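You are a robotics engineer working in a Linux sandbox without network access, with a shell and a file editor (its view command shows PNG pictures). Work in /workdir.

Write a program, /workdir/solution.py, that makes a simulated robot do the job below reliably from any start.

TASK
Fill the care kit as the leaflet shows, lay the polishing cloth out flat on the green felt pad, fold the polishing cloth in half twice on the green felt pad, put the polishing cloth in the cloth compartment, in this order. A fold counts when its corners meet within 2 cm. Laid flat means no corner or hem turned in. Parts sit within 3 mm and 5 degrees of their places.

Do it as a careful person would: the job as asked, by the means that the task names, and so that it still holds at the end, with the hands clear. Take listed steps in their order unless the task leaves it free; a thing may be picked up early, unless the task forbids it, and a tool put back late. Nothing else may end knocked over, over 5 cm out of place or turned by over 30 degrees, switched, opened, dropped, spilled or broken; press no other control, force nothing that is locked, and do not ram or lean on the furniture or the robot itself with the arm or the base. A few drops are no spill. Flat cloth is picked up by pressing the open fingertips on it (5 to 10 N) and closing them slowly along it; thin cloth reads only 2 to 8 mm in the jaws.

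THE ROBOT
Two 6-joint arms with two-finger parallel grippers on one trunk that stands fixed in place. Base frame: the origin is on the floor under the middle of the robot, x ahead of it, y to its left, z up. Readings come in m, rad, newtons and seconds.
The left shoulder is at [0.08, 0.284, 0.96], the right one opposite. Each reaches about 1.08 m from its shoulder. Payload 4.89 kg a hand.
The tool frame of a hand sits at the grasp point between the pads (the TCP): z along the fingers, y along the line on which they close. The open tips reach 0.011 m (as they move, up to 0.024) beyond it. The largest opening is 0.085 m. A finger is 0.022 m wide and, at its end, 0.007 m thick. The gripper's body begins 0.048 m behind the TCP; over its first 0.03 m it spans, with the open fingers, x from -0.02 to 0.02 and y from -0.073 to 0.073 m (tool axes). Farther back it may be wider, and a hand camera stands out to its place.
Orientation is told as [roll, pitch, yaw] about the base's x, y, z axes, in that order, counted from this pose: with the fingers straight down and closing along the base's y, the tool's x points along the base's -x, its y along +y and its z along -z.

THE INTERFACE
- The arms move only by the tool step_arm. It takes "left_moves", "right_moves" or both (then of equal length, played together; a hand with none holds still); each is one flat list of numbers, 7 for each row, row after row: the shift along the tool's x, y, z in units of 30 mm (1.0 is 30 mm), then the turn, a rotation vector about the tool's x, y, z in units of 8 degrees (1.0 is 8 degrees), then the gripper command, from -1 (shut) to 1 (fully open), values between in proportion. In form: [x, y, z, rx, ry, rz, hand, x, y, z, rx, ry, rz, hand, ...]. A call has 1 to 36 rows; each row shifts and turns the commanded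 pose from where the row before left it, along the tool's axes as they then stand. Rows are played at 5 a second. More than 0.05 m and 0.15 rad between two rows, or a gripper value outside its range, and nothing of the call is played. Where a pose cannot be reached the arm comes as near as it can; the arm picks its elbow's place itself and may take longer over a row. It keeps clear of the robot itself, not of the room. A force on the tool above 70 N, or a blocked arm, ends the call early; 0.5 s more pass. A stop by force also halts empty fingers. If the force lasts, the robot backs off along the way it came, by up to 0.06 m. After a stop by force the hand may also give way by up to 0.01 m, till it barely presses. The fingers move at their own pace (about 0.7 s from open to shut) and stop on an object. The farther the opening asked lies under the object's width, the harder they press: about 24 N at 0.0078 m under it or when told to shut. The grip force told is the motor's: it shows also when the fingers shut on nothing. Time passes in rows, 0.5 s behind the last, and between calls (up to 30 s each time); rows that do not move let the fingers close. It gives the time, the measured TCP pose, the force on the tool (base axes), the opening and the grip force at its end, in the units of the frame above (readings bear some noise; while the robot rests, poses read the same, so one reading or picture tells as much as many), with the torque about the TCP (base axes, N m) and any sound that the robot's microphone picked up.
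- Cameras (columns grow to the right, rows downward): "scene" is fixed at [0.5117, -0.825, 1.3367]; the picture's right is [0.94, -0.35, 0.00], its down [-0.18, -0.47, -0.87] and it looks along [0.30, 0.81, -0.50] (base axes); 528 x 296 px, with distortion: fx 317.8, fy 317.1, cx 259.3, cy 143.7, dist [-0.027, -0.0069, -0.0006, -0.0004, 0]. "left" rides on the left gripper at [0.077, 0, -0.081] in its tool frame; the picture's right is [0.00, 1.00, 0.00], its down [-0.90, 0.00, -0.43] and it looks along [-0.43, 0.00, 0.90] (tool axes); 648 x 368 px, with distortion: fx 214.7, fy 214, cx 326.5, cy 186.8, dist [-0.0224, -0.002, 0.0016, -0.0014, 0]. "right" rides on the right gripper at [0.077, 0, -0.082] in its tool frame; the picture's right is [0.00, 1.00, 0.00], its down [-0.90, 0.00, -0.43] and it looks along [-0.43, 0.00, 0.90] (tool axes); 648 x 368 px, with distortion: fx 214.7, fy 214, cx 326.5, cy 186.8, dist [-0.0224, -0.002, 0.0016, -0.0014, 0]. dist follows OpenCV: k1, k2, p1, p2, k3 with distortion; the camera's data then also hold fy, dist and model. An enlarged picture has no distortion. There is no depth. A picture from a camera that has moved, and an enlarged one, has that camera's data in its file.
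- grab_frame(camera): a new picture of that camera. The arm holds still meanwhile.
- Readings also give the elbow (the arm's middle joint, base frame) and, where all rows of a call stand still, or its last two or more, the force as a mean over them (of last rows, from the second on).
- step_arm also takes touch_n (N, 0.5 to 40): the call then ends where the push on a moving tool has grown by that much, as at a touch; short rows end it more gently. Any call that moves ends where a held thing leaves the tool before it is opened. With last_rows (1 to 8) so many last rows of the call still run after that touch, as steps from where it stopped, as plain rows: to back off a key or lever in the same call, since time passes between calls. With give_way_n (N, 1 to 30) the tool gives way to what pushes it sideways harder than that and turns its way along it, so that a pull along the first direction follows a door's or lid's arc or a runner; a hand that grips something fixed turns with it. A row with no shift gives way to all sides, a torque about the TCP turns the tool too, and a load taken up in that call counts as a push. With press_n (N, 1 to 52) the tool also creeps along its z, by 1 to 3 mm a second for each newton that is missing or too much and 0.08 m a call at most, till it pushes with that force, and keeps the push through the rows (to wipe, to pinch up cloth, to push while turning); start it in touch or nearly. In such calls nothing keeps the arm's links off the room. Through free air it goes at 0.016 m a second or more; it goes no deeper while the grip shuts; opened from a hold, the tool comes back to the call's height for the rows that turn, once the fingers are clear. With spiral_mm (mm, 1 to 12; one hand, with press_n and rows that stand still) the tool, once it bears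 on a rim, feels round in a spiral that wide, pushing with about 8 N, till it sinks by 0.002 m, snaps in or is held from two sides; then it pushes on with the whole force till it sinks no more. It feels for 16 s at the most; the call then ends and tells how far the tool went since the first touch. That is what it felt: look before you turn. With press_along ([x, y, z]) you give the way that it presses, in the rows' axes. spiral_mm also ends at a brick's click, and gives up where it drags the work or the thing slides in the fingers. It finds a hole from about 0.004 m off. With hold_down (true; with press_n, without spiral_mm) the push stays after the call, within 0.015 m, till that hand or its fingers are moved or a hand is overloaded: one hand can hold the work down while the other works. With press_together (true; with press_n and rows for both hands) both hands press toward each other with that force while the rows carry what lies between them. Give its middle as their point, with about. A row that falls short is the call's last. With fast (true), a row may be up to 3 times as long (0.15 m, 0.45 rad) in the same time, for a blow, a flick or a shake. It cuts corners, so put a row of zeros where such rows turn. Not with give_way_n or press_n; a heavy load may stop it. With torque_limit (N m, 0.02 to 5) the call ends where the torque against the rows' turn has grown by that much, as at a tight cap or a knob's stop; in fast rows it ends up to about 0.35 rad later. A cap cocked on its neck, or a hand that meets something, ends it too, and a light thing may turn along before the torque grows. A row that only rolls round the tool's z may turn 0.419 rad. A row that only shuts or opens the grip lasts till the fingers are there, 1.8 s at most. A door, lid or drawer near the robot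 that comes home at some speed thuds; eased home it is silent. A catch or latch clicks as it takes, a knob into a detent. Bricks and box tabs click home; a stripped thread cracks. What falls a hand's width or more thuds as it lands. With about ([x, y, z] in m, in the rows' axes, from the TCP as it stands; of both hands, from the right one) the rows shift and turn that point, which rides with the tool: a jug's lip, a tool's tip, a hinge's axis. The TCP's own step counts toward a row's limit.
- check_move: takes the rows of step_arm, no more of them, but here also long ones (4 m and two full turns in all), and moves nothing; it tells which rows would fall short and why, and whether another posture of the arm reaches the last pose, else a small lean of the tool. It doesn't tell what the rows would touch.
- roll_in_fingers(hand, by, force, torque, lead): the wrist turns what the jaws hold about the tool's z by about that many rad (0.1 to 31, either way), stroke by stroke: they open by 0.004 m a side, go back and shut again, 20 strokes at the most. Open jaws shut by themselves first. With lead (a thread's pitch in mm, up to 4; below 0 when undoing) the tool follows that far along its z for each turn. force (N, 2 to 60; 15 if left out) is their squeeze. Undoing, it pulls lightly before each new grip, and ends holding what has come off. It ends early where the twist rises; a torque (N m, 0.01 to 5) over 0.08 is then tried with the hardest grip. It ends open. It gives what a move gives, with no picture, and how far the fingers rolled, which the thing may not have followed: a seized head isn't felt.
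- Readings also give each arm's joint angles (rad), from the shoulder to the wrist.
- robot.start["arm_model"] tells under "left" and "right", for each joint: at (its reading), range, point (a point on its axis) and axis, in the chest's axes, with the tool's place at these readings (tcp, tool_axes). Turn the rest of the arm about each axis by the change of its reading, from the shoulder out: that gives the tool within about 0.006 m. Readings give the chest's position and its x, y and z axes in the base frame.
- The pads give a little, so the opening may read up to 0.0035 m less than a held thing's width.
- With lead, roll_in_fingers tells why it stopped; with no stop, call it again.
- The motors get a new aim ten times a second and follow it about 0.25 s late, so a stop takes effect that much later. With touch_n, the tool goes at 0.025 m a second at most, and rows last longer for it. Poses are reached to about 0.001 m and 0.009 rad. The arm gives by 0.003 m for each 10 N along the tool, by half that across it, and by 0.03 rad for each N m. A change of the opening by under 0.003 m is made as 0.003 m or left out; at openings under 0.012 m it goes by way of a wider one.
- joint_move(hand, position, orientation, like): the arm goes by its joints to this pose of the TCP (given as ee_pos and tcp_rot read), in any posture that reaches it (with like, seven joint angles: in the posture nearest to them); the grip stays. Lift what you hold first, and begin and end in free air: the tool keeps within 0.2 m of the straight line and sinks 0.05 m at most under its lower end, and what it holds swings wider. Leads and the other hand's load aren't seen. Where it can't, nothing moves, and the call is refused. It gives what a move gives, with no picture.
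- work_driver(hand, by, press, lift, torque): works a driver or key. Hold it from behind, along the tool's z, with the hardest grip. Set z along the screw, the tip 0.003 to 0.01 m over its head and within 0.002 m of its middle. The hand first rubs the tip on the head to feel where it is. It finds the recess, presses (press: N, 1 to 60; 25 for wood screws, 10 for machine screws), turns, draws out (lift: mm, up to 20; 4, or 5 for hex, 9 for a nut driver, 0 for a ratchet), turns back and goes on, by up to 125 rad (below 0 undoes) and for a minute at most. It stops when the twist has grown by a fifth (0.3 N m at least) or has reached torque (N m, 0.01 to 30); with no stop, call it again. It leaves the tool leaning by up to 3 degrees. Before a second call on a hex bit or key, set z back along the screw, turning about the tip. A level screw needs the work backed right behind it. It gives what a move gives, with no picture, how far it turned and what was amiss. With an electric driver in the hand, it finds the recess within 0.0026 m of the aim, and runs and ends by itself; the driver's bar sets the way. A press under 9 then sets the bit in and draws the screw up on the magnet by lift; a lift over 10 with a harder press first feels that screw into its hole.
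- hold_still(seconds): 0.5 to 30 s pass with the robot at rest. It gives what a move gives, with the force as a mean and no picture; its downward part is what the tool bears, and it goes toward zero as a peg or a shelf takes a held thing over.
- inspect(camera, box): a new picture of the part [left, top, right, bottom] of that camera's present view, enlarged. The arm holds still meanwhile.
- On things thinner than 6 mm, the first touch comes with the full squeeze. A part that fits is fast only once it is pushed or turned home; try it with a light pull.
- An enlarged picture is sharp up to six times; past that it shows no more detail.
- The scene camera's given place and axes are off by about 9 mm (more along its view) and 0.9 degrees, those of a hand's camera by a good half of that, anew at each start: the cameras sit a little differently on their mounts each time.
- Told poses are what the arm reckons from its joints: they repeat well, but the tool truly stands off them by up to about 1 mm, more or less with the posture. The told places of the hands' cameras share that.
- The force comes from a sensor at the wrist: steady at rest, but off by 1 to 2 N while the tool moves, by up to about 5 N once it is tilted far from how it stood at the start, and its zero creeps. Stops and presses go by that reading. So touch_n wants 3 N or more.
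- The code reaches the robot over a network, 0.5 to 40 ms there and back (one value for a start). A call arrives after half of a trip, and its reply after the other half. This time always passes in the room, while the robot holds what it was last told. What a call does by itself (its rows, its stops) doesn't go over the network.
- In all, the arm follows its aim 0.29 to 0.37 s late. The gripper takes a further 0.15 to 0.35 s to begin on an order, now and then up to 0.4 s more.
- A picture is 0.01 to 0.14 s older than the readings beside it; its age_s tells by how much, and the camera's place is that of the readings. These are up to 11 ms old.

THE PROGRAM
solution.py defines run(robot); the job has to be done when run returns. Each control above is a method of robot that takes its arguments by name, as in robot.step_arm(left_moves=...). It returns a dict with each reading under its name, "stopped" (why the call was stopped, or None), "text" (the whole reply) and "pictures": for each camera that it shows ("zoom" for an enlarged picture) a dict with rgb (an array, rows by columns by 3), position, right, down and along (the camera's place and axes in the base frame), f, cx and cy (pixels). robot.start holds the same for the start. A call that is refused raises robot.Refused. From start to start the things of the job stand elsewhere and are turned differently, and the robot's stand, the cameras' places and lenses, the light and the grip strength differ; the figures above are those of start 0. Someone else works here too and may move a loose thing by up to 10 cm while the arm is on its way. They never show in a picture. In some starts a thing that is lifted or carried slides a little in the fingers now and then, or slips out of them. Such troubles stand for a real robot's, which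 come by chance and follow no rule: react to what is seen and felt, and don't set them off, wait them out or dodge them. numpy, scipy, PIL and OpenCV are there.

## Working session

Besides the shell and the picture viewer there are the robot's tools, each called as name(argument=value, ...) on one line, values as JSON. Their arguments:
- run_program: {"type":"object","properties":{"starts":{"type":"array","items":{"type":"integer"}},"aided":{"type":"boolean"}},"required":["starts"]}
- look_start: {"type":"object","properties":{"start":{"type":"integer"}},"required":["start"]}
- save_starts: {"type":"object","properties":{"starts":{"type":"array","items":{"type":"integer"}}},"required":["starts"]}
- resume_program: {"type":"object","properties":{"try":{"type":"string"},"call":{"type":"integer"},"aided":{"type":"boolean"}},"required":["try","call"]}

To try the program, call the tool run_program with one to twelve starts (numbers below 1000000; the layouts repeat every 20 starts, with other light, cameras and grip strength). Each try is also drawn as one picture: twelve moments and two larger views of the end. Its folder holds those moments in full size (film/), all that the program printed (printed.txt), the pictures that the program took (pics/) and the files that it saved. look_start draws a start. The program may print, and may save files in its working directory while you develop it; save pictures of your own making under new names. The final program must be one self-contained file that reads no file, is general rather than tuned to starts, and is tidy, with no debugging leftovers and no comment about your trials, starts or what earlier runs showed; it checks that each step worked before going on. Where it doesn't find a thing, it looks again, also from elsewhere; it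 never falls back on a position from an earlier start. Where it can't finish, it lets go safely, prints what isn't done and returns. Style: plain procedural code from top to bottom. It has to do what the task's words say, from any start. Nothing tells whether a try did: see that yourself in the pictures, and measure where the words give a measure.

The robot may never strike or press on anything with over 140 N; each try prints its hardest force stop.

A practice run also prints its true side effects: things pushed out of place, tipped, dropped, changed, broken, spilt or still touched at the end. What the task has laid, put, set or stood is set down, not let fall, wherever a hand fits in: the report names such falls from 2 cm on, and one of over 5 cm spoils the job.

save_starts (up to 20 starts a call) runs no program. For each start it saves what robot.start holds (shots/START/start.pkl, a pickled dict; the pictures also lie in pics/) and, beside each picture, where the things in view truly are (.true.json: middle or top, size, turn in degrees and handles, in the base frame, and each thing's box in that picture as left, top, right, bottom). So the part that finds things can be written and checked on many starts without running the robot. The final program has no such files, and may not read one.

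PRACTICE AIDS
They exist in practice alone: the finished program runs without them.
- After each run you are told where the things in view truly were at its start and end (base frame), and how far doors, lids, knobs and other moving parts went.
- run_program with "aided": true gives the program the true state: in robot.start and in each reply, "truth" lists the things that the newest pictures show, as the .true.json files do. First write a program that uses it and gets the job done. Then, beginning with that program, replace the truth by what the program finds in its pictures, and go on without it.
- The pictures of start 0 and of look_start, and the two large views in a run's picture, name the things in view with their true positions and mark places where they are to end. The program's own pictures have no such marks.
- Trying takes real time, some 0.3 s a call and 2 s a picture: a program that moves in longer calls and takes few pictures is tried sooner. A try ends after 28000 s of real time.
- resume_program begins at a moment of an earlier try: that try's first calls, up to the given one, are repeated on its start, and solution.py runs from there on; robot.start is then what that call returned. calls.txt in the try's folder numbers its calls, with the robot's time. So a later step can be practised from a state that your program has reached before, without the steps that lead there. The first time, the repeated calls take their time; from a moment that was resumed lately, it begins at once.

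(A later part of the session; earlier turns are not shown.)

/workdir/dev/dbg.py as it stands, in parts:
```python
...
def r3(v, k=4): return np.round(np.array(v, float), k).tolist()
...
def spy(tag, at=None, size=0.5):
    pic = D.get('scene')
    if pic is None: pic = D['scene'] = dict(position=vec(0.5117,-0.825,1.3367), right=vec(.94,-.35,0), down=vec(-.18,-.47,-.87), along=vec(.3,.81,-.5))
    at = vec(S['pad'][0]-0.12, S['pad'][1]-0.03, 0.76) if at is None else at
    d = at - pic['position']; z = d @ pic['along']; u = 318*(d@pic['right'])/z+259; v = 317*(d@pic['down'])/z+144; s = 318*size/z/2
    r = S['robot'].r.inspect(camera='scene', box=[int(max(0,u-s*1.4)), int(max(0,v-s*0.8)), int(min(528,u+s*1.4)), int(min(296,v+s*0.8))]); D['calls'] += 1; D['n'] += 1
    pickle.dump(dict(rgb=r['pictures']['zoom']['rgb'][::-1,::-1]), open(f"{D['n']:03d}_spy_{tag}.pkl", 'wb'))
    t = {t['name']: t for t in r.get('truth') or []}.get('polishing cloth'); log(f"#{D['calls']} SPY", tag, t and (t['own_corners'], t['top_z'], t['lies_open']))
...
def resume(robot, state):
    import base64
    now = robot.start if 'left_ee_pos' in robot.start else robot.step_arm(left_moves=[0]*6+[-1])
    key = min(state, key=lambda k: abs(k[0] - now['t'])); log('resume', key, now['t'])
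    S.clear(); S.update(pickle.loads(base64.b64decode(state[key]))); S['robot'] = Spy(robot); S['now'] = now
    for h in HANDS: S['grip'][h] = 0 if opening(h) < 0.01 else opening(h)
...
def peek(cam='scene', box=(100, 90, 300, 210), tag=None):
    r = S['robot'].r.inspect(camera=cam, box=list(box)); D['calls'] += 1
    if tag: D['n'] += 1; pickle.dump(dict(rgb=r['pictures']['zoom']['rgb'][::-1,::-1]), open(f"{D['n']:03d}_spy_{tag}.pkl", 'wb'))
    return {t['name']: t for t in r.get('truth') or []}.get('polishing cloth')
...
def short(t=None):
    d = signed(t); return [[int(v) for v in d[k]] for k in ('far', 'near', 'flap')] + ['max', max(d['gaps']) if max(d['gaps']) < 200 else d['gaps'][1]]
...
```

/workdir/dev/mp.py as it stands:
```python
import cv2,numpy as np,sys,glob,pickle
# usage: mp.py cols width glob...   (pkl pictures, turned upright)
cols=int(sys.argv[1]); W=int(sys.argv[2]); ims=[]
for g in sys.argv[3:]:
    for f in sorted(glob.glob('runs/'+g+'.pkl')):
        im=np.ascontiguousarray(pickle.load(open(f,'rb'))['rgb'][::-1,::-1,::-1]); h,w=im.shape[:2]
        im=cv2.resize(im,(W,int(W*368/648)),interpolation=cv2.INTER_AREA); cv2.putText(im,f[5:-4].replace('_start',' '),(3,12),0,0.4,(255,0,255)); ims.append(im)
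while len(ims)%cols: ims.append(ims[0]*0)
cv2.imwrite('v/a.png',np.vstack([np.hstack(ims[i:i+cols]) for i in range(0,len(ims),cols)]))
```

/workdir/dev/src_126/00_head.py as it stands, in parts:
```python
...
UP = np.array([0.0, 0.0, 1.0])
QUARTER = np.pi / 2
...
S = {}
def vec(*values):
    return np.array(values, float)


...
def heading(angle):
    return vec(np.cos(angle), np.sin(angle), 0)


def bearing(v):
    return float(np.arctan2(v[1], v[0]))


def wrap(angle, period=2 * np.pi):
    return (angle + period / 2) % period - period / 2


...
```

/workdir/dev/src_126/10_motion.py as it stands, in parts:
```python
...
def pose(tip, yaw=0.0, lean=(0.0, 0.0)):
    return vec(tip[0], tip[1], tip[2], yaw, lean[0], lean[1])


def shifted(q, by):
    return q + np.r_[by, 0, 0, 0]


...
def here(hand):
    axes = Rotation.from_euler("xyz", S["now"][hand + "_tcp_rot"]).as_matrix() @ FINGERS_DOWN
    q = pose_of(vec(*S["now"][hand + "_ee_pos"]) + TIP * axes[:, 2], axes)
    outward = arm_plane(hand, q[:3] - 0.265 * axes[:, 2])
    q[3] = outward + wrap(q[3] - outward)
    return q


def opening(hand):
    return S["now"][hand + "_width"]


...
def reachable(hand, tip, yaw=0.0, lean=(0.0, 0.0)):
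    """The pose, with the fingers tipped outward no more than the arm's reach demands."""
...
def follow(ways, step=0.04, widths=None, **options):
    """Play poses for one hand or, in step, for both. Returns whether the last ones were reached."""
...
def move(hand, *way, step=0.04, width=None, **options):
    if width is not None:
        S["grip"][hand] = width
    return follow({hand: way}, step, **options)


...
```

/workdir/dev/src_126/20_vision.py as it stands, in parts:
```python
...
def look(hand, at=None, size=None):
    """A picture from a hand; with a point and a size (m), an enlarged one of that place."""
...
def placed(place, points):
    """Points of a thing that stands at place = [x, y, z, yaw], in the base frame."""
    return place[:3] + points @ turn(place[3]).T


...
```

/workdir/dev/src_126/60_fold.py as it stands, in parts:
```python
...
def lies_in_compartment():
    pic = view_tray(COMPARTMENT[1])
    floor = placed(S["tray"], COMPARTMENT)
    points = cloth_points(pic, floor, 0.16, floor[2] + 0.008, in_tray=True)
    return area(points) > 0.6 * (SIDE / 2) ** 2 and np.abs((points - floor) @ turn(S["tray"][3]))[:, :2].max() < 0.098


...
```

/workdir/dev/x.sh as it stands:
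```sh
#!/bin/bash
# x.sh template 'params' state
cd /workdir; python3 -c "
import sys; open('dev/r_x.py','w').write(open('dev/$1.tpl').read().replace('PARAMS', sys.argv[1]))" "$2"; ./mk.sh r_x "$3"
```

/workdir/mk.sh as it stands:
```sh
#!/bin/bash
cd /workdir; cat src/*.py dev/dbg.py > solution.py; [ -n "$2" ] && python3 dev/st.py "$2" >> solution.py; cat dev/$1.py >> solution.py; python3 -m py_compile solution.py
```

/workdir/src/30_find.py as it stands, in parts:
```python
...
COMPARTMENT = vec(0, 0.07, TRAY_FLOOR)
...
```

```bash
cd /workdir && cat dev/dbg.py && cat dev/st.py && cat src/10_motion.py && ls runs/127_start438 | head -40; sed -n 295,330p runs/127_start438/calls.txt | cut -c1-160
```

```text
# ---- dev helpers
import pickle, time, sys, traceback
D = dict(n=0, calls=0, truth={}, t0=time.time())
def log(*a):
    with open('log.txt', 'a') as f: print(*a, file=f)
def r3(v, k=4): return np.round(np.array(v, float), k).tolist()
def who():
    return '/'.join([f.name for f in traceback.extract_stack()[:-2] if f.name not in ('follow', 'move', '<module>', 'run', 'look', 'call', 'wrapped', '<lambda>', '<listcomp>','<dictcomp>') and f.filename == who.__code__.co_filename][-2:])
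class Spy:
    def __init__(s, robot): s.r = robot; s.start = robot.start; s.Refused = robot.Refused
    def __getattr__(s, name):
        def call(**kw):
            r = getattr(s.r, name)(**kw); D['calls'] += 1
            D['truth'].update({t['name']: t for t in r.get('truth') or []})
            if name in ('grab_frame', 'inspect'):
                pic = dict(list(r['pictures'].values())[0]); h = kw['camera']; pic.update(hand=h, truth=r.get('truth'))
                if h in HANDS: pic.update(q=here(h), width=opening(h))
                pic['S'] = {k: v for k, v in S.items() if k not in ('robot', 'now') and not callable(v)}
                D['n'] += 1; D['last'] = r.get('truth'); tag = f"{D['n']:03d}_{who().split('/')[-1]}"
                pickle.dump(pic, open(tag + '.pkl', 'wb')); log(f"#{D['calls']} PIC {tag} {h}")
            else:
                old = S['now']; S['now'] = r
                for h in HANDS:
                    if h + '_moves' in kw or kw.get('hand') == h:
                        extra = [l[:160] for l in r['text'].split('\n') if not l.startswith(('chest', 'left joints', 'right joints', 'left_', 'right_', 't:', 'stopped'))]
                        log(f"#{D['calls']} t={r['t']:.1f} {who()} {h[0]} q={r3(here(h))} F={r[h+'_wrist_force']} w={r[h+'_width']}", (r['stopped'] or '')[:90], extra or '')
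                S['now'] = old
            return r
        return call
def keep(tag): pickle.dump({k: v for k, v in S.items() if k not in ('robot', 'now') and not callable(v)}, open(f'{tag}.state', 'wb')); log('STATE', tag, D['calls'])
def hook(name, after):
    f = globals()[name]
    def wrapped(*a, **k):
        out = f(*a, **k)
        try: after(out, *a, **k)
        except Exception as e: log('hook', name, repr(e))
        return out
    globals()[name] = wrapped
def seen(name): return {t['name']: t for t in D.get('last') or []}.get(name)
hook('fit_part', lambda o, pic, n, pl: log('   fit', n, r3(o[0]), round(o[1], 2), 'err', seen(n) and r3((o[0][:2] - seen(n)['centre'][:2]) * 1000, 1), seen(n) and seen(n)['centre']))
hook('track_tray', lambda o, *a: log('   tray', o, r3(S['tray']), [(t['name'], t.get('centre'), t.get('yaw')) for t in D.get('last') or [] if 'tray' in t['name'] or (t['name'] in PARTS and t['name'] not in S['loose'] and t['name'] not in S['packed'])]))
hook('spot_parts', lambda o, *a: log('   spot', {n: round(apart(p, D['truth'][n]['centre']) * 1000) if n in D['truth'] else r3(p) for n, p in S['loose'].items()}))
hook('plan_grasp', lambda o, *a: log('   plan', o and {k: round(float(v), 3) for k, v in o.items()}))
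hook('survey', lambda o: (log('   survey', {k: r3(S[k]) for k in ('pad', 'tray', 'edge', 'table')}, {h: r3(S['mount'][h] * 1000, 1) for h in HANDS}), keep('survey')))
def spy(tag, at=None, size=0.5):
    pic = D.get('scene')
    if pic is None: pic = D['scene'] = dict(position=vec(0.5117,-0.825,1.3367), right=vec(.94,-.35,0), down=vec(-.18,-.47,-.87), along=vec(.3,.81,-.5))
    at = vec(S['pad'][0]-0.12, S['pad'][1]-0.03, 0.76) if at is None else at
    d = at - pic['position']; z = d @ pic['along']; u = 318*(d@pic['right'])/z+259; v = 317*(d@pic['down'])/z+144; s = 318*size/z/2
    r = S['robot'].r.inspect(camera='scene', box=[int(max(0,u-s*1.4)), int(max(0,v-s*0.8)), int(min(528,u+s*1.4)), int(min(296,v+s*0.8))]); D['calls'] += 1; D['n'] += 1
    pickle.dump(dict(rgb=r['pictures']['zoom']['rgb'][::-1,::-1]), open(f"{D['n']:03d}_spy_{tag}.pkl", 'wb'))
    t = {t['name']: t for t in r.get('truth') or []}.get('polishing cloth'); log(f"#{D['calls']} SPY", tag, t and (t['own_corners'], t['top_z'], t['lies_open']))
def cl():
    t = seen('polishing cloth'); return t and (t['own_corners'], t['top_z'], t['lies_open'])
hook('cloth_points', lambda o, *a, **k: cl() and log('   cloth', cl(), gaps(seen('polishing cloth'))))
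def resume(robot, state):
    import base64
    now = robot.start if 'left_ee_pos' in robot.start else robot.step_arm(left_moves=[0]*6+[-1])
    key = min(state, key=lambda k: abs(k[0] - now['t'])); log('resume', key, now['t'])
    S.clear(); S.update(pickle.loads(base64.b64decode(state[key]))); S['robot'] = Spy(robot); S['now'] = now
    for h in HANDS: S['grip'][h] = 0 if opening(h) < 0.01 else opening(h)
def quick(robot):
    begin(Spy(robot)); T = {t['name']: t for t in robot.start['truth']}; p = T['green felt pad']['top']
    S.update(pad=vec(p[0], p[1], 0.74, 0), table=0.74, edge=p[0] - 0.2, tray=vec(p[0] + 0.067, p[1] - 0.385, 0.74, 0), packed=[], loose={}, end=-0.6)
    c = T['cork block']['centre']; D['seed'] = int(robot.start['pictures']['scene']['rgb'].sum()) % 100000
def peek(cam='scene', box=(100, 90, 300, 210), tag=None):
    r = S['robot'].r.inspect(camera=cam, box=list(box)); D['calls'] += 1
    if tag: D['n'] += 1; pickle.dump(dict(rgb=r['pictures']['zoom']['rgb'][::-1,::-1]), open(f"{D['n']:03d}_spy_{tag}.pkl", 'wb'))
    return {t['name']: t for t in r.get('truth') or []}.get('polishing cloth')
def gaps(t):
    c = np.array(t['own_corners']); d = np.linalg.norm(c[:, None] - c, axis=-1) * 1000
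    return sorted(np.round(d[np.triu_indices(4, 1)]).astype(int).tolist())
def order():
    c = np.array(seen('polishing cloth')['own_corners']); m = c.mean(0)
    S['order'] = [int(np.argmax((c - m) @ heading((k + 0.5) * QUARTER))) for k in range(4)]
def signed(t=None, skew=0.0):
    """NL-FL, NR-FR, FR-FL in strip axes (along, across), mm"""
    t = t or seen('polishing cloth'); c = np.array(t['own_corners'])[S['order']] @ turn(skew) * 1000
    return dict(far=r3(c[0] - c[3], 0), near=r3(c[1] - c[2], 0), flap=r3(((c[1] + c[2]) - (c[0] + c[3])) / 2, 0), gaps=gaps(t), top=t['top_z'], open=t['lies_open'])
def spy_pinch():
    for h, i, j in (('left', 0, 3), ('right', 1, 2)):
        t = peek() if h == 'left' else t
        if t:
            d = np.linalg.norm((np.array(t['own_corners'])[S['order']] - here(h)[:3])[:, :2], axis=1) * 1000
            print('   pinch', h, 'top', round(d[i]), 'bottom', round(d[j]), 'w', opening(h))
hook('drawn_cloth', lambda o, *a: log('   drawn', r3([o[:, 1].min(), o[:, 1].max(), area(o) / SIDE ** 2], 3)))
hook('corners_of', lambda o, p: log('   corners', r3(o[0][:, :2], 3), 'blunt', round(o[1], 3), 'area', round(area(p) / SIDE ** 2, 3)))
def raw(t=None):
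    t = t or peek(); return t and np.round(np.array(t['own_corners'])[S['order']] * 1000).astype(int).tolist()
def short(t=None):
    d = signed(t); return [[int(v) for v in d[k]] for k in ('far', 'near', 'flap')] + ['max', max(d['gaps']) if max(d['gaps']) < 200 else d['gaps'][1]]
def side(tag, at, size=0.1):
    pic = look('left', at, size)
hook('fit_lying', lambda o, pic, n, pl: log('   ! lying', n, r3(o[0], 3), round(o[1], 2), seen(n) and seen(n)['centre']))
hook('stand_up', lambda o, n, *a: log('   ! stand_up', n, o))
hook('stray_lump', lambda o, pics, n, *a: log('   ! lump', n, len(o) and (r3(o.mean(0), 3), r3(np.ptp(o, axis=0), 3)), D['truth'].get(n, {}).get('centre')))
hook('stray_grasp', lambda o, *a: log('   ! grasp', o and (r3(o[0], 3), round(o[1], 3))))
hook('fetch_stray', lambda o, *a: log('   ! fetch', o))
import sys,glob,pickle,base64,re,os
out={}
for g in sys.argv[1].split():
    g,_,call=g.partition(':')
    for f in glob.glob('runs/'+g):
        tag=os.path.basename(f)[:-6]; d=os.path.dirname(f); log=open(d+'/log.txt').read()
        if call: t=float(re.search(r'#'+call+r' t=([\d.]+) ',log).group(1))
        else: t=float(re.findall(r' t=([\d.]+) ',log[:log.index('STATE '+tag)])[-1])
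        s=pickle.load(open(f,'rb')); out[(t,round(float(s['pad'][0]),2),round(float(s['pad'][1]),2))]=base64.b64encode(pickle.dumps(s)).decode()
print('STATE =',out)
print([k for k in out],file=sys.stderr)
# ---------------------------------------------------------------- moving the arms
#
# A pose is [x, y, z, yaw, lean x, lean y]: the place of the shut fingertips, the turn of the hand
# about its fingers, and the way in which the fingers are tipped from straight down (rad).

FINGERS_DOWN = np.diag([-1.0, 1.0, -1.0])
TIP = 0.023
WIDEST = 0.085
LONGEST_STRETCH = 0.80


def pose(tip, yaw=0.0, lean=(0.0, 0.0)):
    return vec(tip[0], tip[1], tip[2], yaw, lean[0], lean[1])


def shifted(q, by):
    return q + np.r_[by, 0, 0, 0]


def tool_axes(q):
    return Rotation.from_rotvec([q[5], -q[4], 0]).as_matrix() @ turn(q[3]) @ FINGERS_DOWN


def at_level(q, z):
    return shifted(q, (z - q[2]) * UP)


def advanced(q, by):
    return shifted(q, by * tool_axes(q)[:, 2])


def tip_shortfall(width):
    """How far open fingertips stay behind the place of shut ones."""
    return 0.013 * (width / WIDEST) ** 2.7


def finger_boxes(width):
    """One finger and its half of the gripper's body, as boxes in the tool's axes, from the shut tip."""
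    end, half = -tip_shortfall(width), width / 2
    return [((-0.011, half, end - 0.012), (0.011, half + 0.008, end)),
            ((-0.011, half, end - 0.039), (0.011, half + 0.013, end - 0.012)),
            ((-0.014, half, end - 0.057), (0.014, half + 0.027, end - 0.036)),
            ((-0.020, 0.4 * half + 0.003, -0.087), (0.020, 0.5 * half + 0.053, end - 0.058)),
            ((-0.020, 0.0, -0.100), (0.020, 0.047, -0.071))]


def pose_of(tip, axes):
    lean = unit(axes[:2, 2]) * np.arccos(np.clip(-axes[2, 2], -1, 1))
    return pose(tip, bearing((tool_axes(pose(tip, 0, lean)) @ FINGERS_DOWN).T @ -axes[:, 0]), lean)


def here(hand):
    axes = Rotation.from_euler("xyz", S["now"][hand + "_tcp_rot"]).as_matrix() @ FINGERS_DOWN
    q = pose_of(vec(*S["now"][hand + "_ee_pos"]) + TIP * axes[:, 2], axes)
    outward = arm_plane(hand, q[:3] - 0.265 * axes[:, 2])
    q[3] = outward + wrap(q[3] - outward)
    return q


def opening(hand):
    return S["now"][hand + "_width"]


def arm_plane(hand, wrist):
    """Bearing of the plane in which the arm bends when its wrist is at this point."""
    out = wrist - S["base"][hand]
    side = 0.134 if hand == "left" else -0.134
    return bearing(out) + np.arcsin(np.clip(side / np.hypot(out[0], out[1]), -1, 1))


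def stretch(hand, q):
    """Distance that upper arm and forearm have to span for a pose."""
    along = tool_axes(q)[:, 2]
    wrist = q[:3] - 0.265 * along
    across = heading(arm_plane(hand, wrist) + QUARTER)
    span = wrist - 0.1 * unit(np.cross(along, across)) - S["base"][hand]
    return np.linalg.norm(span - across * (span @ across))


def reachable(hand, tip, yaw=0.0, lean=(0.0, 0.0)):
    """The pose, with the fingers tipped outward no more than the arm's reach demands."""
    outward = unit((tip - S["base"][hand])[:2])
    for extra in np.arange(0, 1.0, 0.02):
        q = pose(tip, yaw, np.add(lean, extra * outward))
        if stretch(hand, q) < LONGEST_STRETCH:
            break
    return q


def rows_between(a, b, count, width):
    rows = []
    points = [a + (b - a) * k / count for k in range(count + 1)]
    for p, q in zip(points, points[1:]):
        was, will = tool_axes(p), tool_axes(q)
        shift = was.T @ (q[:3] - TIP * will[:, 2] - p[:3] + TIP * was[:, 2])
        spin = Rotation.from_matrix(was.T @ will).as_rotvec()
        grip = np.clip(2 * width / WIDEST - 1, -1, 1)
        rows.append([float(v) for v in (*shift / 0.03, *spin / np.radians(8), grip)])
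    return rows


def follow(ways, step=0.04, widths=None, **options):
    """Play poses for one hand or, in step, for both. Returns whether the last ones were reached."""
    rows = {hand: [] for hand in ways}
    last = {hand: here(hand) for hand in ways}
    for k in range(len(next(iter(ways.values())))):
        count = 1
        for hand, way in ways.items():
            change = way[k] - last[hand]
            turning = abs(change[3]) + np.linalg.norm(change[4:])
            count = max(count, np.ceil(np.linalg.norm(change[:3]) / step), np.ceil(turning / 0.14))
        for hand, way in ways.items():
            if widths is not None:
                S["grip"][hand] = widths[k]
            rows[hand] += rows_between(last[hand], way[k], int(count), S["grip"][hand])
            last[hand] = way[k]
    for first in range(0, len(next(iter(rows.values()))), 36):
        moves = {hand + "_moves": sum(rows[hand][first:first + 36], []) for hand in ways}
        S["now"] = S["robot"].step_arm(**moves, **options)
        if S["now"]["stopped"] or "reach" in S["now"]["text"] or "would meet" in S["now"]["text"]:
            break
    return not S["now"]["stopped"] and all(
        np.linalg.norm(here(hand)[:3] - last[hand][:3]) < 0.012 for hand in ways)


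def move(hand, *way, step=0.04, width=None, **options):
    if width is not None:
        S["grip"][hand] = width
    return follow({hand: way}, step, **options)


def settle(hand, q):
    """Take out what the arm still lags behind a pose."""
    if np.linalg.norm(here(hand)[:3] - q[:3]) > 0.0014:
        move(hand, q)


def set_grip(hands, width):
    follow({hand: [here(hand)] * 2 for hand in hands}, widths=[width] * 2)


def touched():
    return "as was asked" in (S["now"]["stopped"] or "")


def begin(robot):
    start = robot.start
    chest = vec(*start["chest position"])
    S.clear()
    S.update(robot=robot, now=start, grey={}, mount={}, grip={}, base={}, camera={})
    for hand in HANDS:
        S["mount"][hand] = np.zeros(6)
        S["grip"][hand] = opening(hand)
        S["base"][hand] = chest + start["arm_model"][hand]["point"][0]
        q, pic = here(hand), start["pictures"][hand]
        view = np.column_stack([pic["right"], pic["down"], pic["along"]])
        lens = {key: pic[key] for key in ("f", "fy", "cx", "cy", "dist") if key in pic}
        S["camera"][hand] = (tool_axes(q).T @ (pic["position"] - q[:3]), tool_axes(q).T @ view, lens, pic["rgb"].shape)


001_survey.pkl
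002_sight_tray.pkl
003_survey.pkl
004_survey.pkl
005_survey.pkl
006_survey.pkl
007_survey.pkl
008_survey.pkl
009_overview.pkl
010_overview.pkl
011_overview.pkl
012_pick_part.pkl
013_sight_tray.pkl
014_overview.pkl
015_overview.pkl
016_overview.pkl
017_look_closely.pkl
018_look_closely.pkl
019_pick_part.pkl
020_pack_part.pkl
021_pick_part.pkl
022_pack_part.pkl
023_pick_part.pkl
024_sight_tray.pkl
025_overview.pkl
026_overview.pkl
027_overview.pkl
028_look_closely.pkl
029_pick_part.pkl
030_pack_part.pkl
031_pick_part.pkl
032_pack_part.pkl
033_pick_part.pkl
034_sight_tray.pkl
035_overview.pkl
036_overview.pkl
037_overview.pkl
038_look_closely.pkl
039_pick_part.pkl
040_pack_part.pkl
295 542.5 s step_arm
296 543.6 s step_arm
297 543.6 s inspect
298 544.6 s step_arm
299 545.9 s step_arm
300 547.2 s step_arm
301 548.3 s step_arm
302 548.3 s inspect
303 548.4 s inspect
304 553.7 s step_arm
305 556.0 s step_arm
306 562.4 s step_arm
307 565.3 s step_arm
308 568.6 s step_arm
309 571.5 s step_arm
310 574.8 s step_arm
311 574.8 s inspect
312 576.1 s step_arm
313 578.6 s step_arm
```

```bash
cd /workdir && cat > dev/x24.tpl <<'EOF'

P = dict(pics=True, bite=0.007); P.update(PARAMS); globals().update(P)
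def st(tag):
    q = here('right'); t = peek(box=(100, 60, 400, 230)); c = np.array(t['own_corners'])[S['order']]
    print(tag, 'hand', r3(q[:3] * 1000, 0), 'corners-hand', np.round((c - q[:3]) * 1000).astype(int).tolist())
    if pics: spy(tag, q[:3] - min(0.06, (q[2] - 0.76) / 2) * UP - (0.03, 0, 0), 0.25)
def lay_in_compartment():
    ahead = heading(wrap(S["tray"][3], np.pi))
    floor, q = placed(S["tray"], COMPARTMENT), here("right")
    print('tray', r3(S['tray']), 'edge', S['edge'], 'floor', r3(floor))
    def at(x, height, pitch):
        return reachable("right", floor + x * ahead + height * UP, bearing(ahead) - QUARTER, pitch * ahead[:2])
    peel = [pose(q[:3] + (x, 0, z), -QUARTER, (pitch, 0)) for x, z, pitch in ((0, 0.04, 1.0), (0.03, 0.1, 0.7), (0.08, 0.18, 0.5))]
    move("right", *peel, at(*WAY[0]), step=0.02); st('hang')
    for w in WAY[1:]:
        move("right", at(*w), step=0.014); st(str(w))
    q = here("right")
    follow({"right": [q, q, shifted(q, 0.01 * UP + 0.008 * ahead), shifted(q, 0.1 * UP + 0.008 * ahead)]}, 0.015, [0.022] * 4)
def run(robot):
    resume(robot, STATE)
    print('w', opening('right')); lay_in_compartment(); print(lies_in_compartment(), short())
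EOF
dev/x.sh x24 'dict(WAY=[(-0.17,0.18,0.5),(-0.17,0.15,0.5),(-0.135,0.138,0.5),(-0.08,0.12,0.4),(-0.05,0.1025,0.35),(-0.02,0.085,0.3),(0.005,0.065,0.25),(0.03,0.045,0.2),(0.058,0.018,0.2)])' '127_start438/packet.state:305 127_start437/packet.state:405'; grep -n '#30[0-9] \|#31[0-9] ' runs/127_start438/log.txt | cut -c1-200; grep -n '#40[0-9] \|#41[0-9] ' runs/127_start437/log.txt | cut -c1-200; ls runs | tail -3
```

```text
405:#300 t=547.2 take_packet/draw_to_edge r q=[0.5852, 0.1102, 0.7798, -0.002, -0.005, -0.004] F=[-0.2, -0.1, -0.1] w=0.04  
406:#301 t=548.3 take_packet/overhang_at r q=[0.6582, 0.1114, 0.809, 0.007, -0.002, 0.002] F=[0.2, 0.0, -0.1] w=0.04  
407:#302 PIC 061_overhang_at right
410:#304 t=553.7 take_packet/grasp_crease r q=[0.5931, 0.112, 0.7393, -1.5747, 1.201, 0.0004] F=[0.3, -1.1, 4.6] w=0.048  
411:#305 t=556.0 grasp_crease/work_jaws r q=[0.5849, 0.1102, 0.7427, -1.5683, 1.197, -0.0021] F=[1.1, -1.4, 5.9] w=0.0037  
413:#306 t=562.4 stow_cloth/lay_in_compartment r q=[0.6911, -0.1953, 0.9249, -1.57, 0.506, -0.0038] F=[0.8, -0.1, 1.1] w=0.0031  
414:#307 t=565.3 stow_cloth/lay_in_compartment r q=[0.7813, -0.1954, 0.8647, -1.5754, 0.4, 0.0053] F=[0.5, 0.0, 1.8] w=0.0031  
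415:#308 t=568.6 stow_cloth/lay_in_compartment r q=[0.9202, -0.1957, 0.763, -1.5738, 0.197, -0.0026] F=[0.5, -0.5, 1.4] w=0.0031  
416:#309 t=571.5 stow_cloth/lay_in_compartment r q=[0.9277, -0.1958, 0.8633, -1.5738, 0.197, -0.0026] F=[0.5, -0.2, 0.8] w=0.0223  
417:#310 t=574.8 view_tray/look_down r q=[0.8734, -0.1963, 0.9287, 0.005, 0.0, -0.007] F=[0.0, -0.1, 1.0] w=0.0  
418:#311 PIC 062_look_down right
422:#312 t=576.1 leave/park l q=[0.5935, 0.4764, 0.989, 0.0, -0.007, -0.002] F=[0.4, -0.3, -0.6] w=0.0  
423:#313 t=578.6 leave/park r q=[0.5924, -0.3839, 0.9875, 0.005, 0.004, 0.007] F=[0.8, -0.4, 0.7] w=0.0  
536:#400 t=686.2 slide_to_edge/draw_to_edge r q=[0.5839, 0.108, 0.7789, 0.005, -0.004, -0.0] F=[0.1, -0.4, -0.6] w=0.04  
537:#401 t=687.3 take_packet/overhang_at r q=[0.6569, 0.1075, 0.8086, -0.004, -0.007, 0.0] F=[-0.5, -0.6, -0.2] w=0.04  
538:#402 PIC 085_overhang_at right
541:#404 t=692.6 take_packet/grasp_crease r q=[0.5976, 0.1087, 0.7392, -1.5764, 1.206, -0.0004] F=[-3.8, 0.3, -2.0] w=0.0481  
542:#405 t=695.5 grasp_crease/work_jaws r q=[0.5885, 0.1079, 0.7424, -1.5696, 1.206, -0.0012] F=[-2.5, 0.6, 2.2] w=0.0037  
544:#406 t=701.8 stow_cloth/lay_in_compartment r q=[0.6948, -0.1965, 0.9229, -1.58, 0.496, -0.0046] F=[-1.8, 1.1, -1.3] w=0.003  
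545:#407 t=704.6 stow_cloth/lay_in_compartment r q=[0.784, -0.1987, 0.8639, -1.5804, 0.398, -0.0069] F=[-1.8, -0.2, -1.1] w=0.003  
546:#408 t=707.9 stow_cloth/lay_in_compartment r q=[0.9234, -0.1998, 0.7629, -1.583, 0.201, -0.0025] F=[-0.9, 0.4, -0.2] w=0.003  
547:#409 t=710.7 stow_cloth/lay_in_compartment r q=[0.9308, -0.1999, 0.8618, -1.583, 0.203, -0.0025] F=[-0.8, 0.1, -0.4] w=0.0218  
548:#410 t=714.0 view_tray/look_down r q=[0.8755, -0.1998, 0.9295, -0.002, -0.005, 0.0] F=[-0.1, -0.1, -0.5] w=0.0  
549:#411 PIC 086_look_down right
553:#412 t=715.2 leave/park l q=[0.5922, 0.4771, 0.9887, 0.002, 0.002, 0.0] F=[-0.5, 0.0, -0.4] w=0.0  
554:#413 t=717.8 leave/park r q=[0.5914, -0.3831, 0.9879, -0.001, 0.002, 0.005] F=[-0.1, -0.6, -0.3] w=0.0  
127_start440
127_start441
127_start442[(556.0, 0.79, 0.12), (695.5, 0.79, 0.12)]
```

resume_program(try="127_start438", call=305, aided=true)

```text
start 438: the program ran to its end; ended at 580 s after 30 calls; force stops 0; side effects: none; picture: runs/128_start438/film.png
truly, at the start (base frame, m): cork block middle [0.702, -0.262, 0.755], turned -163.0 degrees; wax tin middle [0.687, -0.129, 0.756], turned 29.0 degrees; wax brush middle [0.638, -0.414, 0.77], turned -61.0 degrees; oil bottle middle [0.71, -0.354, 0.786], turned -90.0 degrees; yellow wax stick middle [0.76, -0.484, 0.771], turned -54.0 degrees; red wax stick middle [0.637, -0.269, 0.771], turned 52.0 degrees; black wax stick middle [0.757, -0.537, 0.771], turned 143.0 degrees; polishing cloth middle [0.854, 0.445, 0.755], its own corners [[0.746, 0.435, 0.741], [0.779, 0.367, 0.75], [0.933, 0.49, 0.741], [0.857, 0.543, 0.741]], 28% lying open; green felt pad top [0.795, 0.115, 0.743], turned -90.0 degrees; cloth compartment top [0.862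, -0.2, 0.746], turned -90.0 degrees; care kit tray middle [0.862, -0.27, 0.757], turned -90.0 degrees
truly, at the end (base frame, m): cork block middle [0.833, -0.336, 0.761], turned -90.0 degrees; wax tin middle [0.921, -0.337, 0.761], turned 153.0 degrees; wax brush middle [0.922, -0.402, 0.776], turned 124.0 degrees; oil bottle middle [0.865, -0.403, 0.792], turned -90.0 degrees; yellow wax stick middle [0.786, -0.38, 0.777], turned -54.0 degrees; red wax stick middle [0.786, -0.418, 0.777], turned -126.0 degrees; black wax stick middle [0.819, -0.398, 0.777], turned 143.0 degrees; polishing cloth middle [0.867, -0.193, 0.749], its own corners [[0.789, -0.127, 0.747], [0.792, -0.132, 0.751], [0.808, -0.115, 0.747], [0.794, -0.128, 0.747]], 27% lying open; green felt pad top [0.795, 0.115, 0.743], turned -90.0 degrees; cloth compartment top [0.862, -0.197, 0.746], turned -90.0 degrees; care kit tray middle [0.862, -0.267, 0.757], turned -90.0 degrees; leaflet middle [1.161, -0.179, 0.873], turned -89.0 degrees
w 0.0037
tray [0.8624, -0.2662, 0.7391, -0.001] edge 0.593208418769789 floor [0.8624, -0.1962, 0.7451]
hang hand [692.0, -195.0, 925.0] corners-hand [[-9, 56, -145], [-6, 55, -143], [-5, 65, -130], [-17, 47, -142]]
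(-0.17, 0.15, 0.5) hand [693.0, -197.0, 895.0] corners-hand [[-7, 57, -145], [-5, 56, -143], [-2, 67, -130], [-16, 47, -142]]
(-0.135, 0.138, 0.5) hand [727.0, -195.0, 884.0] corners-hand [[-13, 56, -143], [-9, 54, -143], [-5, 67, -130], [-21, 44, -142]]
(-0.08, 0.12, 0.4) hand [783.0, -197.0, 864.0] corners-hand [[-57, 65, -123], [-47, 67, -123], [-26, 84, -116], [-57, 61, -121]]
(-0.05, 0.1025, 0.35) hand [812.0, -196.0, 847.0] corners-hand [[-85, 66, -106], [-75, 67, -106], [-61, 83, -98], [-85, 62, -104]]
(-0.02, 0.085, 0.3) hand [843.0, -196.0, 831.0] corners-hand [[-103, 72, -80], [-100, 71, -76], [-92, 84, -63], [-105, 67, -76]]
(0.005, 0.065, 0.25) hand [868.0, -196.0, 810.0] corners-hand [[-101, 73, -63], [-96, 72, -63], [-81, 84, -63], [-99, 68, -59]]
(0.03, 0.045, 0.2) hand [892.0, -196.0, 790.0] corners-hand [[-118, 72, -43], [-113, 72, -43], [-98, 84, -43], [-116, 67, -39]]
(0.058, 0.018, 0.2) hand [920.0, -196.0, 763.0] corners-hand [[-131, 68, -16], [-126, 68, -16], [-112, 81, -16], [-128, 64, -12]]
True [[-3, 5, -4], [-14, -13, 0], [10, 8, -2], 'max', 24]
```

resume_program(try="127_start437", call=405, aided=true)

```text
start 437: the program ran to its end; ended at 719 s after 30 calls; force stops 0; side effects: none; picture: runs/129_start437/film.png
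truly, at the start (base frame, m): cork block middle [0.655, -0.197, 0.755], turned -14.0 degrees; wax tin middle [0.714, -0.103, 0.756], turned -92.0 degrees; wax brush middle [0.707, -0.319, 0.77], turned -62.0 degrees; oil bottle middle [0.804, -0.503, 0.786], turned -67.0 degrees; yellow wax stick middle [0.721, -0.475, 0.771], turned 27.0 degrees; red wax stick middle [0.723, -0.231, 0.771], turned 25.0 degrees; black wax stick middle [0.733, -0.437, 0.771], turned 5.0 degrees; polishing cloth middle [0.811, 0.411, 0.756], its own corners [[0.724, 0.419, 0.741], [0.728, 0.344, 0.75], [0.901, 0.428, 0.741], [0.826, 0.523, 0.741]], 31% lying open; green felt pad top [0.795, 0.115, 0.743], turned -90.0 degrees; cloth compartment top [0.862, -0.2, 0.746], turned -90.0 degrees
truly, at the end (base frame, m): cork block middle [0.833, -0.337, 0.761], turned -90.0 degrees; wax tin middle [0.92, -0.34, 0.761], turned 97.0 degrees; wax brush middle [0.922, -0.405, 0.776], turned -62.0 degrees; oil bottle middle [0.866, -0.403, 0.792], turned -57.0 degrees; yellow wax stick middle [0.786, -0.382, 0.777], turned 1.0 degrees; red wax stick middle [0.785, -0.419, 0.777], turned 24.0 degrees; black wax stick middle [0.818, -0.401, 0.777], turned -12.0 degrees; polishing cloth middle [0.871, -0.203, 0.75], its own corners [[0.795, -0.133, 0.747], [0.794, -0.144, 0.75], [0.835, -0.113, 0.747], [0.799, -0.136, 0.747]], 28% lying open; green felt pad top [0.795, 0.115, 0.743], turned -90.0 degrees; cloth compartment top [0.864, -0.199, 0.746], turned -91.0 degrees; care kit tray middle [0.863, -0.269, 0.757], turned -91.0 degrees; leaflet middle [1.168, -0.146, 0.873], turned -92.0 degrees
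w 0.0037
tray [0.8638, -0.2695, 0.7385, -0.0122] edge 0.5920302582551357 floor [0.8646, -0.1996, 0.7445]
hang hand [696.0, -198.0, 923.0] corners-hand [[14, 54, -143], [16, 52, -141], [7, 77, -109], [7, 40, -141]]
(-0.17, 0.15, 0.5) hand [694.0, -197.0, 894.0] corners-hand [[15, 55, -142], [17, 52, -140], [8, 77, -108], [9, 41, -140]]
(-0.135, 0.138, 0.5) hand [730.0, -198.0, 882.0] corners-hand [[18, 57, -141], [19, 54, -139], [10, 79, -107], [8, 42, -140]]
(-0.08, 0.12, 0.4) hand [785.0, -199.0, 864.0] corners-hand [[-37, 60, -123], [-35, 56, -124], [-27, 81, -97], [-38, 47, -123]]
(-0.05, 0.1025, 0.35) hand [814.0, -199.0, 847.0] corners-hand [[-65, 61, -106], [-64, 57, -107], [-58, 82, -77], [-65, 49, -106]]
(-0.02, 0.085, 0.3) hand [845.0, -199.0, 829.0] corners-hand [[-100, 71, -64], [-98, 68, -63], [-63, 87, -64], [-103, 60, -63]]
(0.005, 0.065, 0.25) hand [869.0, -199.0, 810.0] corners-hand [[-94, 70, -63], [-91, 66, -63], [-54, 87, -63], [-96, 58, -61]]
(0.03, 0.045, 0.2) hand [895.0, -200.0, 790.0] corners-hand [[-113, 70, -43], [-110, 66, -43], [-73, 88, -43], [-114, 58, -40]]
(0.058, 0.018, 0.2) hand [922.0, -200.0, 763.0] corners-hand [[-127, 67, -16], [-123, 64, -16], [-87, 87, -16], [-128, 56, -13]]
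True [[1, 11, -3], [-36, -23, 0], [22, 14, -2], 'max', 51]
```

```bash
cd /workdir; ls runs | tail -3
```

```text
127_start442
128_start438
129_start437
```

```bash
cd /workdir && ls runs/129_start437 && python3 dev/mp.py 3 520 '129_start437/*spy*' && grep -n 'cloth (' runs/127_start437/log.txt | tail -5 | cut -c1-250; grep -n 'cloth (' runs/127_start438/log.txt | tail -5 | cut -c1-250
```

```text
001_spy_hang.pkl
002_spy_(-0.17, 0.15, 0.5).pkl
003_spy_(-0.135, 0.138, 0.5).pkl
004_spy_(-0.08, 0.12, 0.4).pkl
005_spy_(-0.05, 0.1025, 0.35).pkl
006_spy_(-0.02, 0.085, 0.3).pkl
007_spy_(0.005, 0.065, 0.25).pkl
008_spy_(0.03, 0.045, 0.2).pkl
009_spy_(0.058, 0.018, 0.2).pkl
010_look_down.pkl
calls.txt
film
film.png
log.txt
pics
printed.txt
solution.py
495:   cloth ([[0.861, 0.175, 0.749], [0.866, 0.163, 0.744], [0.577, 0.175, 0.728], [0.568, 0.18, 0.732]], 0.757, 0.52) [11, 14, 285, 290, 294, 299]
507:   cloth ([[0.861, 0.175, 0.749], [0.866, 0.163, 0.744], [0.749, 0.171, 0.86], [0.75, 0.175, 0.864]], 0.867, 0.29) [6, 14, 158, 160, 165, 167]
522:   cloth ([[0.863, 0.174, 0.745], [0.866, 0.163, 0.744], [0.852, 0.173, 0.748], [0.862, 0.173, 0.747]], 0.762, 0.26) [2, 10, 11, 11, 11, 18]
539:   cloth ([[0.728, 0.172, 0.745], [0.728, 0.162, 0.744], [0.718, 0.174, 0.747], [0.727, 0.171, 0.747]], 0.758, 0.27) [2, 9, 10, 10, 10, 16]
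551:   cloth ([[0.795, -0.134, 0.747], [0.795, -0.144, 0.75], [0.836, -0.112, 0.747], [0.799, -0.136, 0.747]], 0.77, 0.28) [4, 9, 10, 44, 47, 52]
365:   cloth ([[0.865, 0.184, 0.745], [0.865, 0.181, 0.744], [0.752, 0.183, 0.863], [0.752, 0.179, 0.862]], 0.864, 0.27) [3, 4, 163, 163, 163, 164]
380:   cloth ([[0.866, 0.184, 0.745], [0.865, 0.181, 0.744], [0.861, 0.186, 0.748], [0.866, 0.181, 0.747]], 0.756, 0.25) [3, 3, 4, 6, 7, 8]
397:   cloth ([[0.732, 0.183, 0.745], [0.731, 0.181, 0.744], [0.727, 0.187, 0.748], [0.734, 0.182, 0.747]], 0.756, 0.25) [2, 3, 4, 7, 8, 9]
408:   cloth ([[0.723, 0.183, 0.745], [0.722, 0.181, 0.744], [0.717, 0.186, 0.748], [0.724, 0.181, 0.747]], 0.756, 0.24) [2, 3, 4, 7, 8, 9]
420:   cloth ([[0.789, -0.128, 0.747], [0.792, -0.132, 0.752], [0.808, -0.116, 0.747], [0.795, -0.128, 0.747]], 0.764, 0.27) [6, 7, 7, 18, 22, 23]
```

View /workdir/v/a.png

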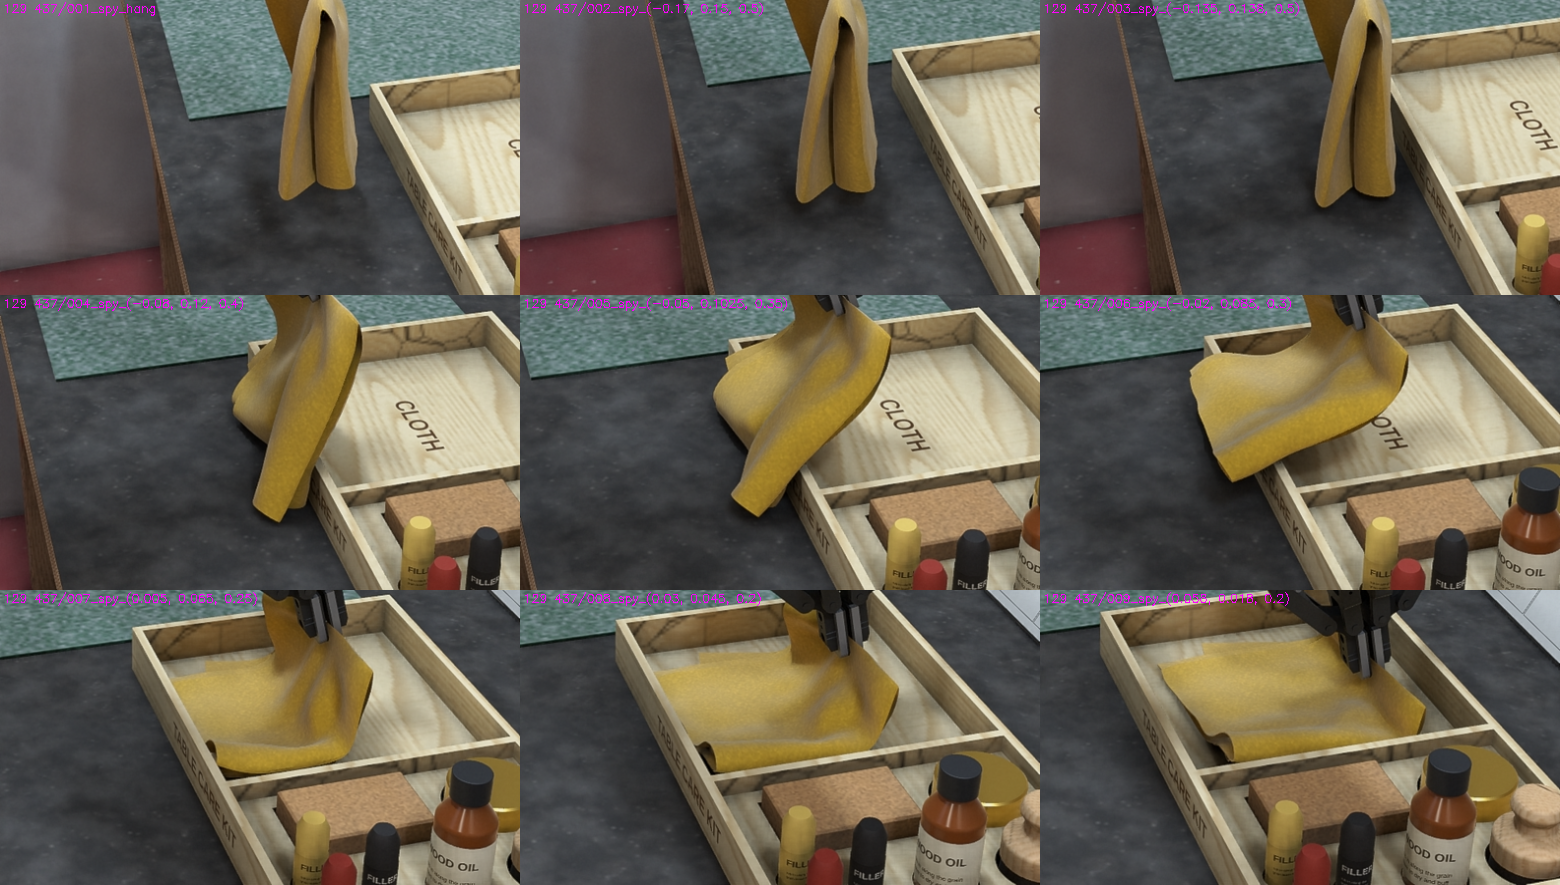

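```bash
cd /workdir && cat > dev/x25.tpl <<'EOF'

P = dict(pics=True, bite=0.007); P.update(PARAMS); globals().update(P)
def st(tag):
    q = here('right'); t = peek(box=(100, 60, 400, 230)); c = np.array(t['own_corners'])[S['order']]
    print(tag, 'hand', r3(q[:3] * 1000, 0), 'w', opening('right'), 'corners-hand', np.round((c - q[:3]) * 1000).astype(int).tolist(), np.round(np.linalg.norm(c - q[:3], axis=1) * 1000).tolist())
    if pics: look('left', q[:3] + (0.04, 0.05, 0) - min(0.06, (q[2] - 0.74) / 2) * UP, 0.26)
def run(robot):
    resume(robot, STATE)
    q = here("right")
    if pics: move('left', pose(vec(q[0] + 0.07, q[1] + 0.2, 0.80), -QUARTER, (0, -0.75)))
    st('grasped')
    for x, z, pitch in PEEL:
        move("right", pose(q[:3] + (x, 0, z), -QUARTER, (pitch, 0)), step=0.02); st(str((x, z, pitch)))
EOF
dev/x.sh x25 'dict(PEEL=[(0,0.02,1.1),(0,0.04,1.0),(0.015,0.07,0.85),(0.03,0.1,0.7),(0.055,0.14,0.6),(0.08,0.18,0.5)])' '127_start438/packet.state:305 127_start437/packet.state:405'
```

```text
[(556.0, 0.79, 0.12), (695.5, 0.79, 0.12)]
```

resume_program(try="127_start437", call=405, aided=true)

```text
start 437: the program ran to its end; ended at 707 s after 21 calls; force stops 0; side effects: polishing cloth is still touched; picture: runs/130_start437/film.png
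truly, at the start (base frame, m): cork block middle [0.655, -0.197, 0.755], turned -14.0 degrees; wax tin middle [0.714, -0.103, 0.756], turned -92.0 degrees; wax brush middle [0.707, -0.319, 0.77], turned -62.0 degrees; oil bottle middle [0.804, -0.503, 0.786], turned -67.0 degrees; yellow wax stick middle [0.721, -0.475, 0.771], turned 27.0 degrees; red wax stick middle [0.723, -0.231, 0.771], turned 25.0 degrees; black wax stick middle [0.733, -0.437, 0.771], turned 5.0 degrees; polishing cloth middle [0.811, 0.411, 0.756], its own corners [[0.724, 0.419, 0.741], [0.728, 0.344, 0.75], [0.901, 0.428, 0.741], [0.826, 0.523, 0.741]], 31% lying open; green felt pad top [0.795, 0.115, 0.743], turned -90.0 degrees; cloth compartment top [0.862, -0.2, 0.746], turned -90.0 degrees
truly, at the end (base frame, m): cork block middle [0.833, -0.337, 0.761], turned -90.0 degrees; wax tin middle [0.92, -0.34, 0.761], turned 97.0 degrees; wax brush middle [0.922, -0.405, 0.776], turned -62.0 degrees; oil bottle middle [0.866, -0.403, 0.792], turned -57.0 degrees; yellow wax stick middle [0.786, -0.382, 0.777], turned 1.0 degrees; red wax stick middle [0.785, -0.419, 0.777], turned 24.0 degrees; black wax stick middle [0.818, -0.401, 0.777], turned -12.0 degrees; polishing cloth middle [0.67, 0.103, 0.86], its own corners [[0.69, 0.164, 0.782], [0.678, 0.147, 0.783], [0.681, 0.186, 0.816], [0.691, 0.161, 0.784]], 8% lying open; green felt pad top [0.795, 0.115, 0.743], turned -90.0 degrees; cloth compartment top [0.864, -0.199, 0.746], turned -91.0 degrees
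grasped hand [588.0, 108.0, 743.0] w 0.0037 corners-hand [[135, 64, 2], [134, 63, 4], [114, 72, 5], [135, 54, 1]] [149.0, 148.0, 135.0, 145.0]
(0, 0.02, 1.1) hand [588.0, 108.0, 760.0] w 0.003 corners-hand [[132, 64, -15], [131, 63, -13], [110, 71, -12], [132, 54, -16]] [147.0, 146.0, 131.0, 143.0]
(0, 0.04, 1.0) hand [588.0, 108.0, 783.0] w 0.003 corners-hand [[122, 64, -38], [122, 63, -36], [101, 71, -36], [123, 54, -39]] [143.0, 142.0, 129.0, 140.0]
(0.015, 0.07, 0.85) hand [604.0, 108.0, 812.0] w 0.003 corners-hand [[102, 64, -67], [102, 63, -65], [79, 72, -65], [103, 54, -68]] [138.0, 137.0, 125.0, 135.0]
(0.03, 0.1, 0.7) hand [618.0, 108.0, 843.0] w 0.003 corners-hand [[71, 64, -99], [71, 63, -97], [48, 73, -96], [72, 54, -99]] [137.0, 136.0, 130.0, 134.0]
(0.055, 0.14, 0.6) hand [643.0, 108.0, 883.0] w 0.003 corners-hand [[23, 59, -139], [25, 57, -137], [20, 82, -105], [16, 43, -139]] [152.0, 150.0, 134.0, 146.0]
(0.08, 0.18, 0.5) hand [669.0, 108.0, 923.0] w 0.003 corners-hand [[21, 56, -141], [22, 53, -139], [12, 78, -107], [9, 39, -140]] [153.0, 150.0, 133.0, 146.0]
```

```bash
cd /workdir; python3 dev/mp.py 3 520 '130_start437/*.pkl' '127_start437/08[45]*.pkl'
```

```text
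Traceback (most recent call last):
  File "/workdir/dev/mp.py", line 9, in <module>
    cv2.imwrite('v/a.png',np.vstack([np.hstack(ims[i:i+cols]) for i in range(0,len(ims),cols)]))
                          ~~~~~~~~~^^^^^^^^^^^^^^^^^^^^^^^^^^^^^^^^^^^^^^^^^^^^^^^^^^^^^^^^^^^^
    return _nx.concatenate(arrs, 0, dtype=dtype, casting=casting)
           ~~~~~~~~~~~~~~~^^^^^^^^^^^^^^^^^^^^^^^^^^^^^^^^^^^^^^^
ValueError: need at least one array to concatenate
```

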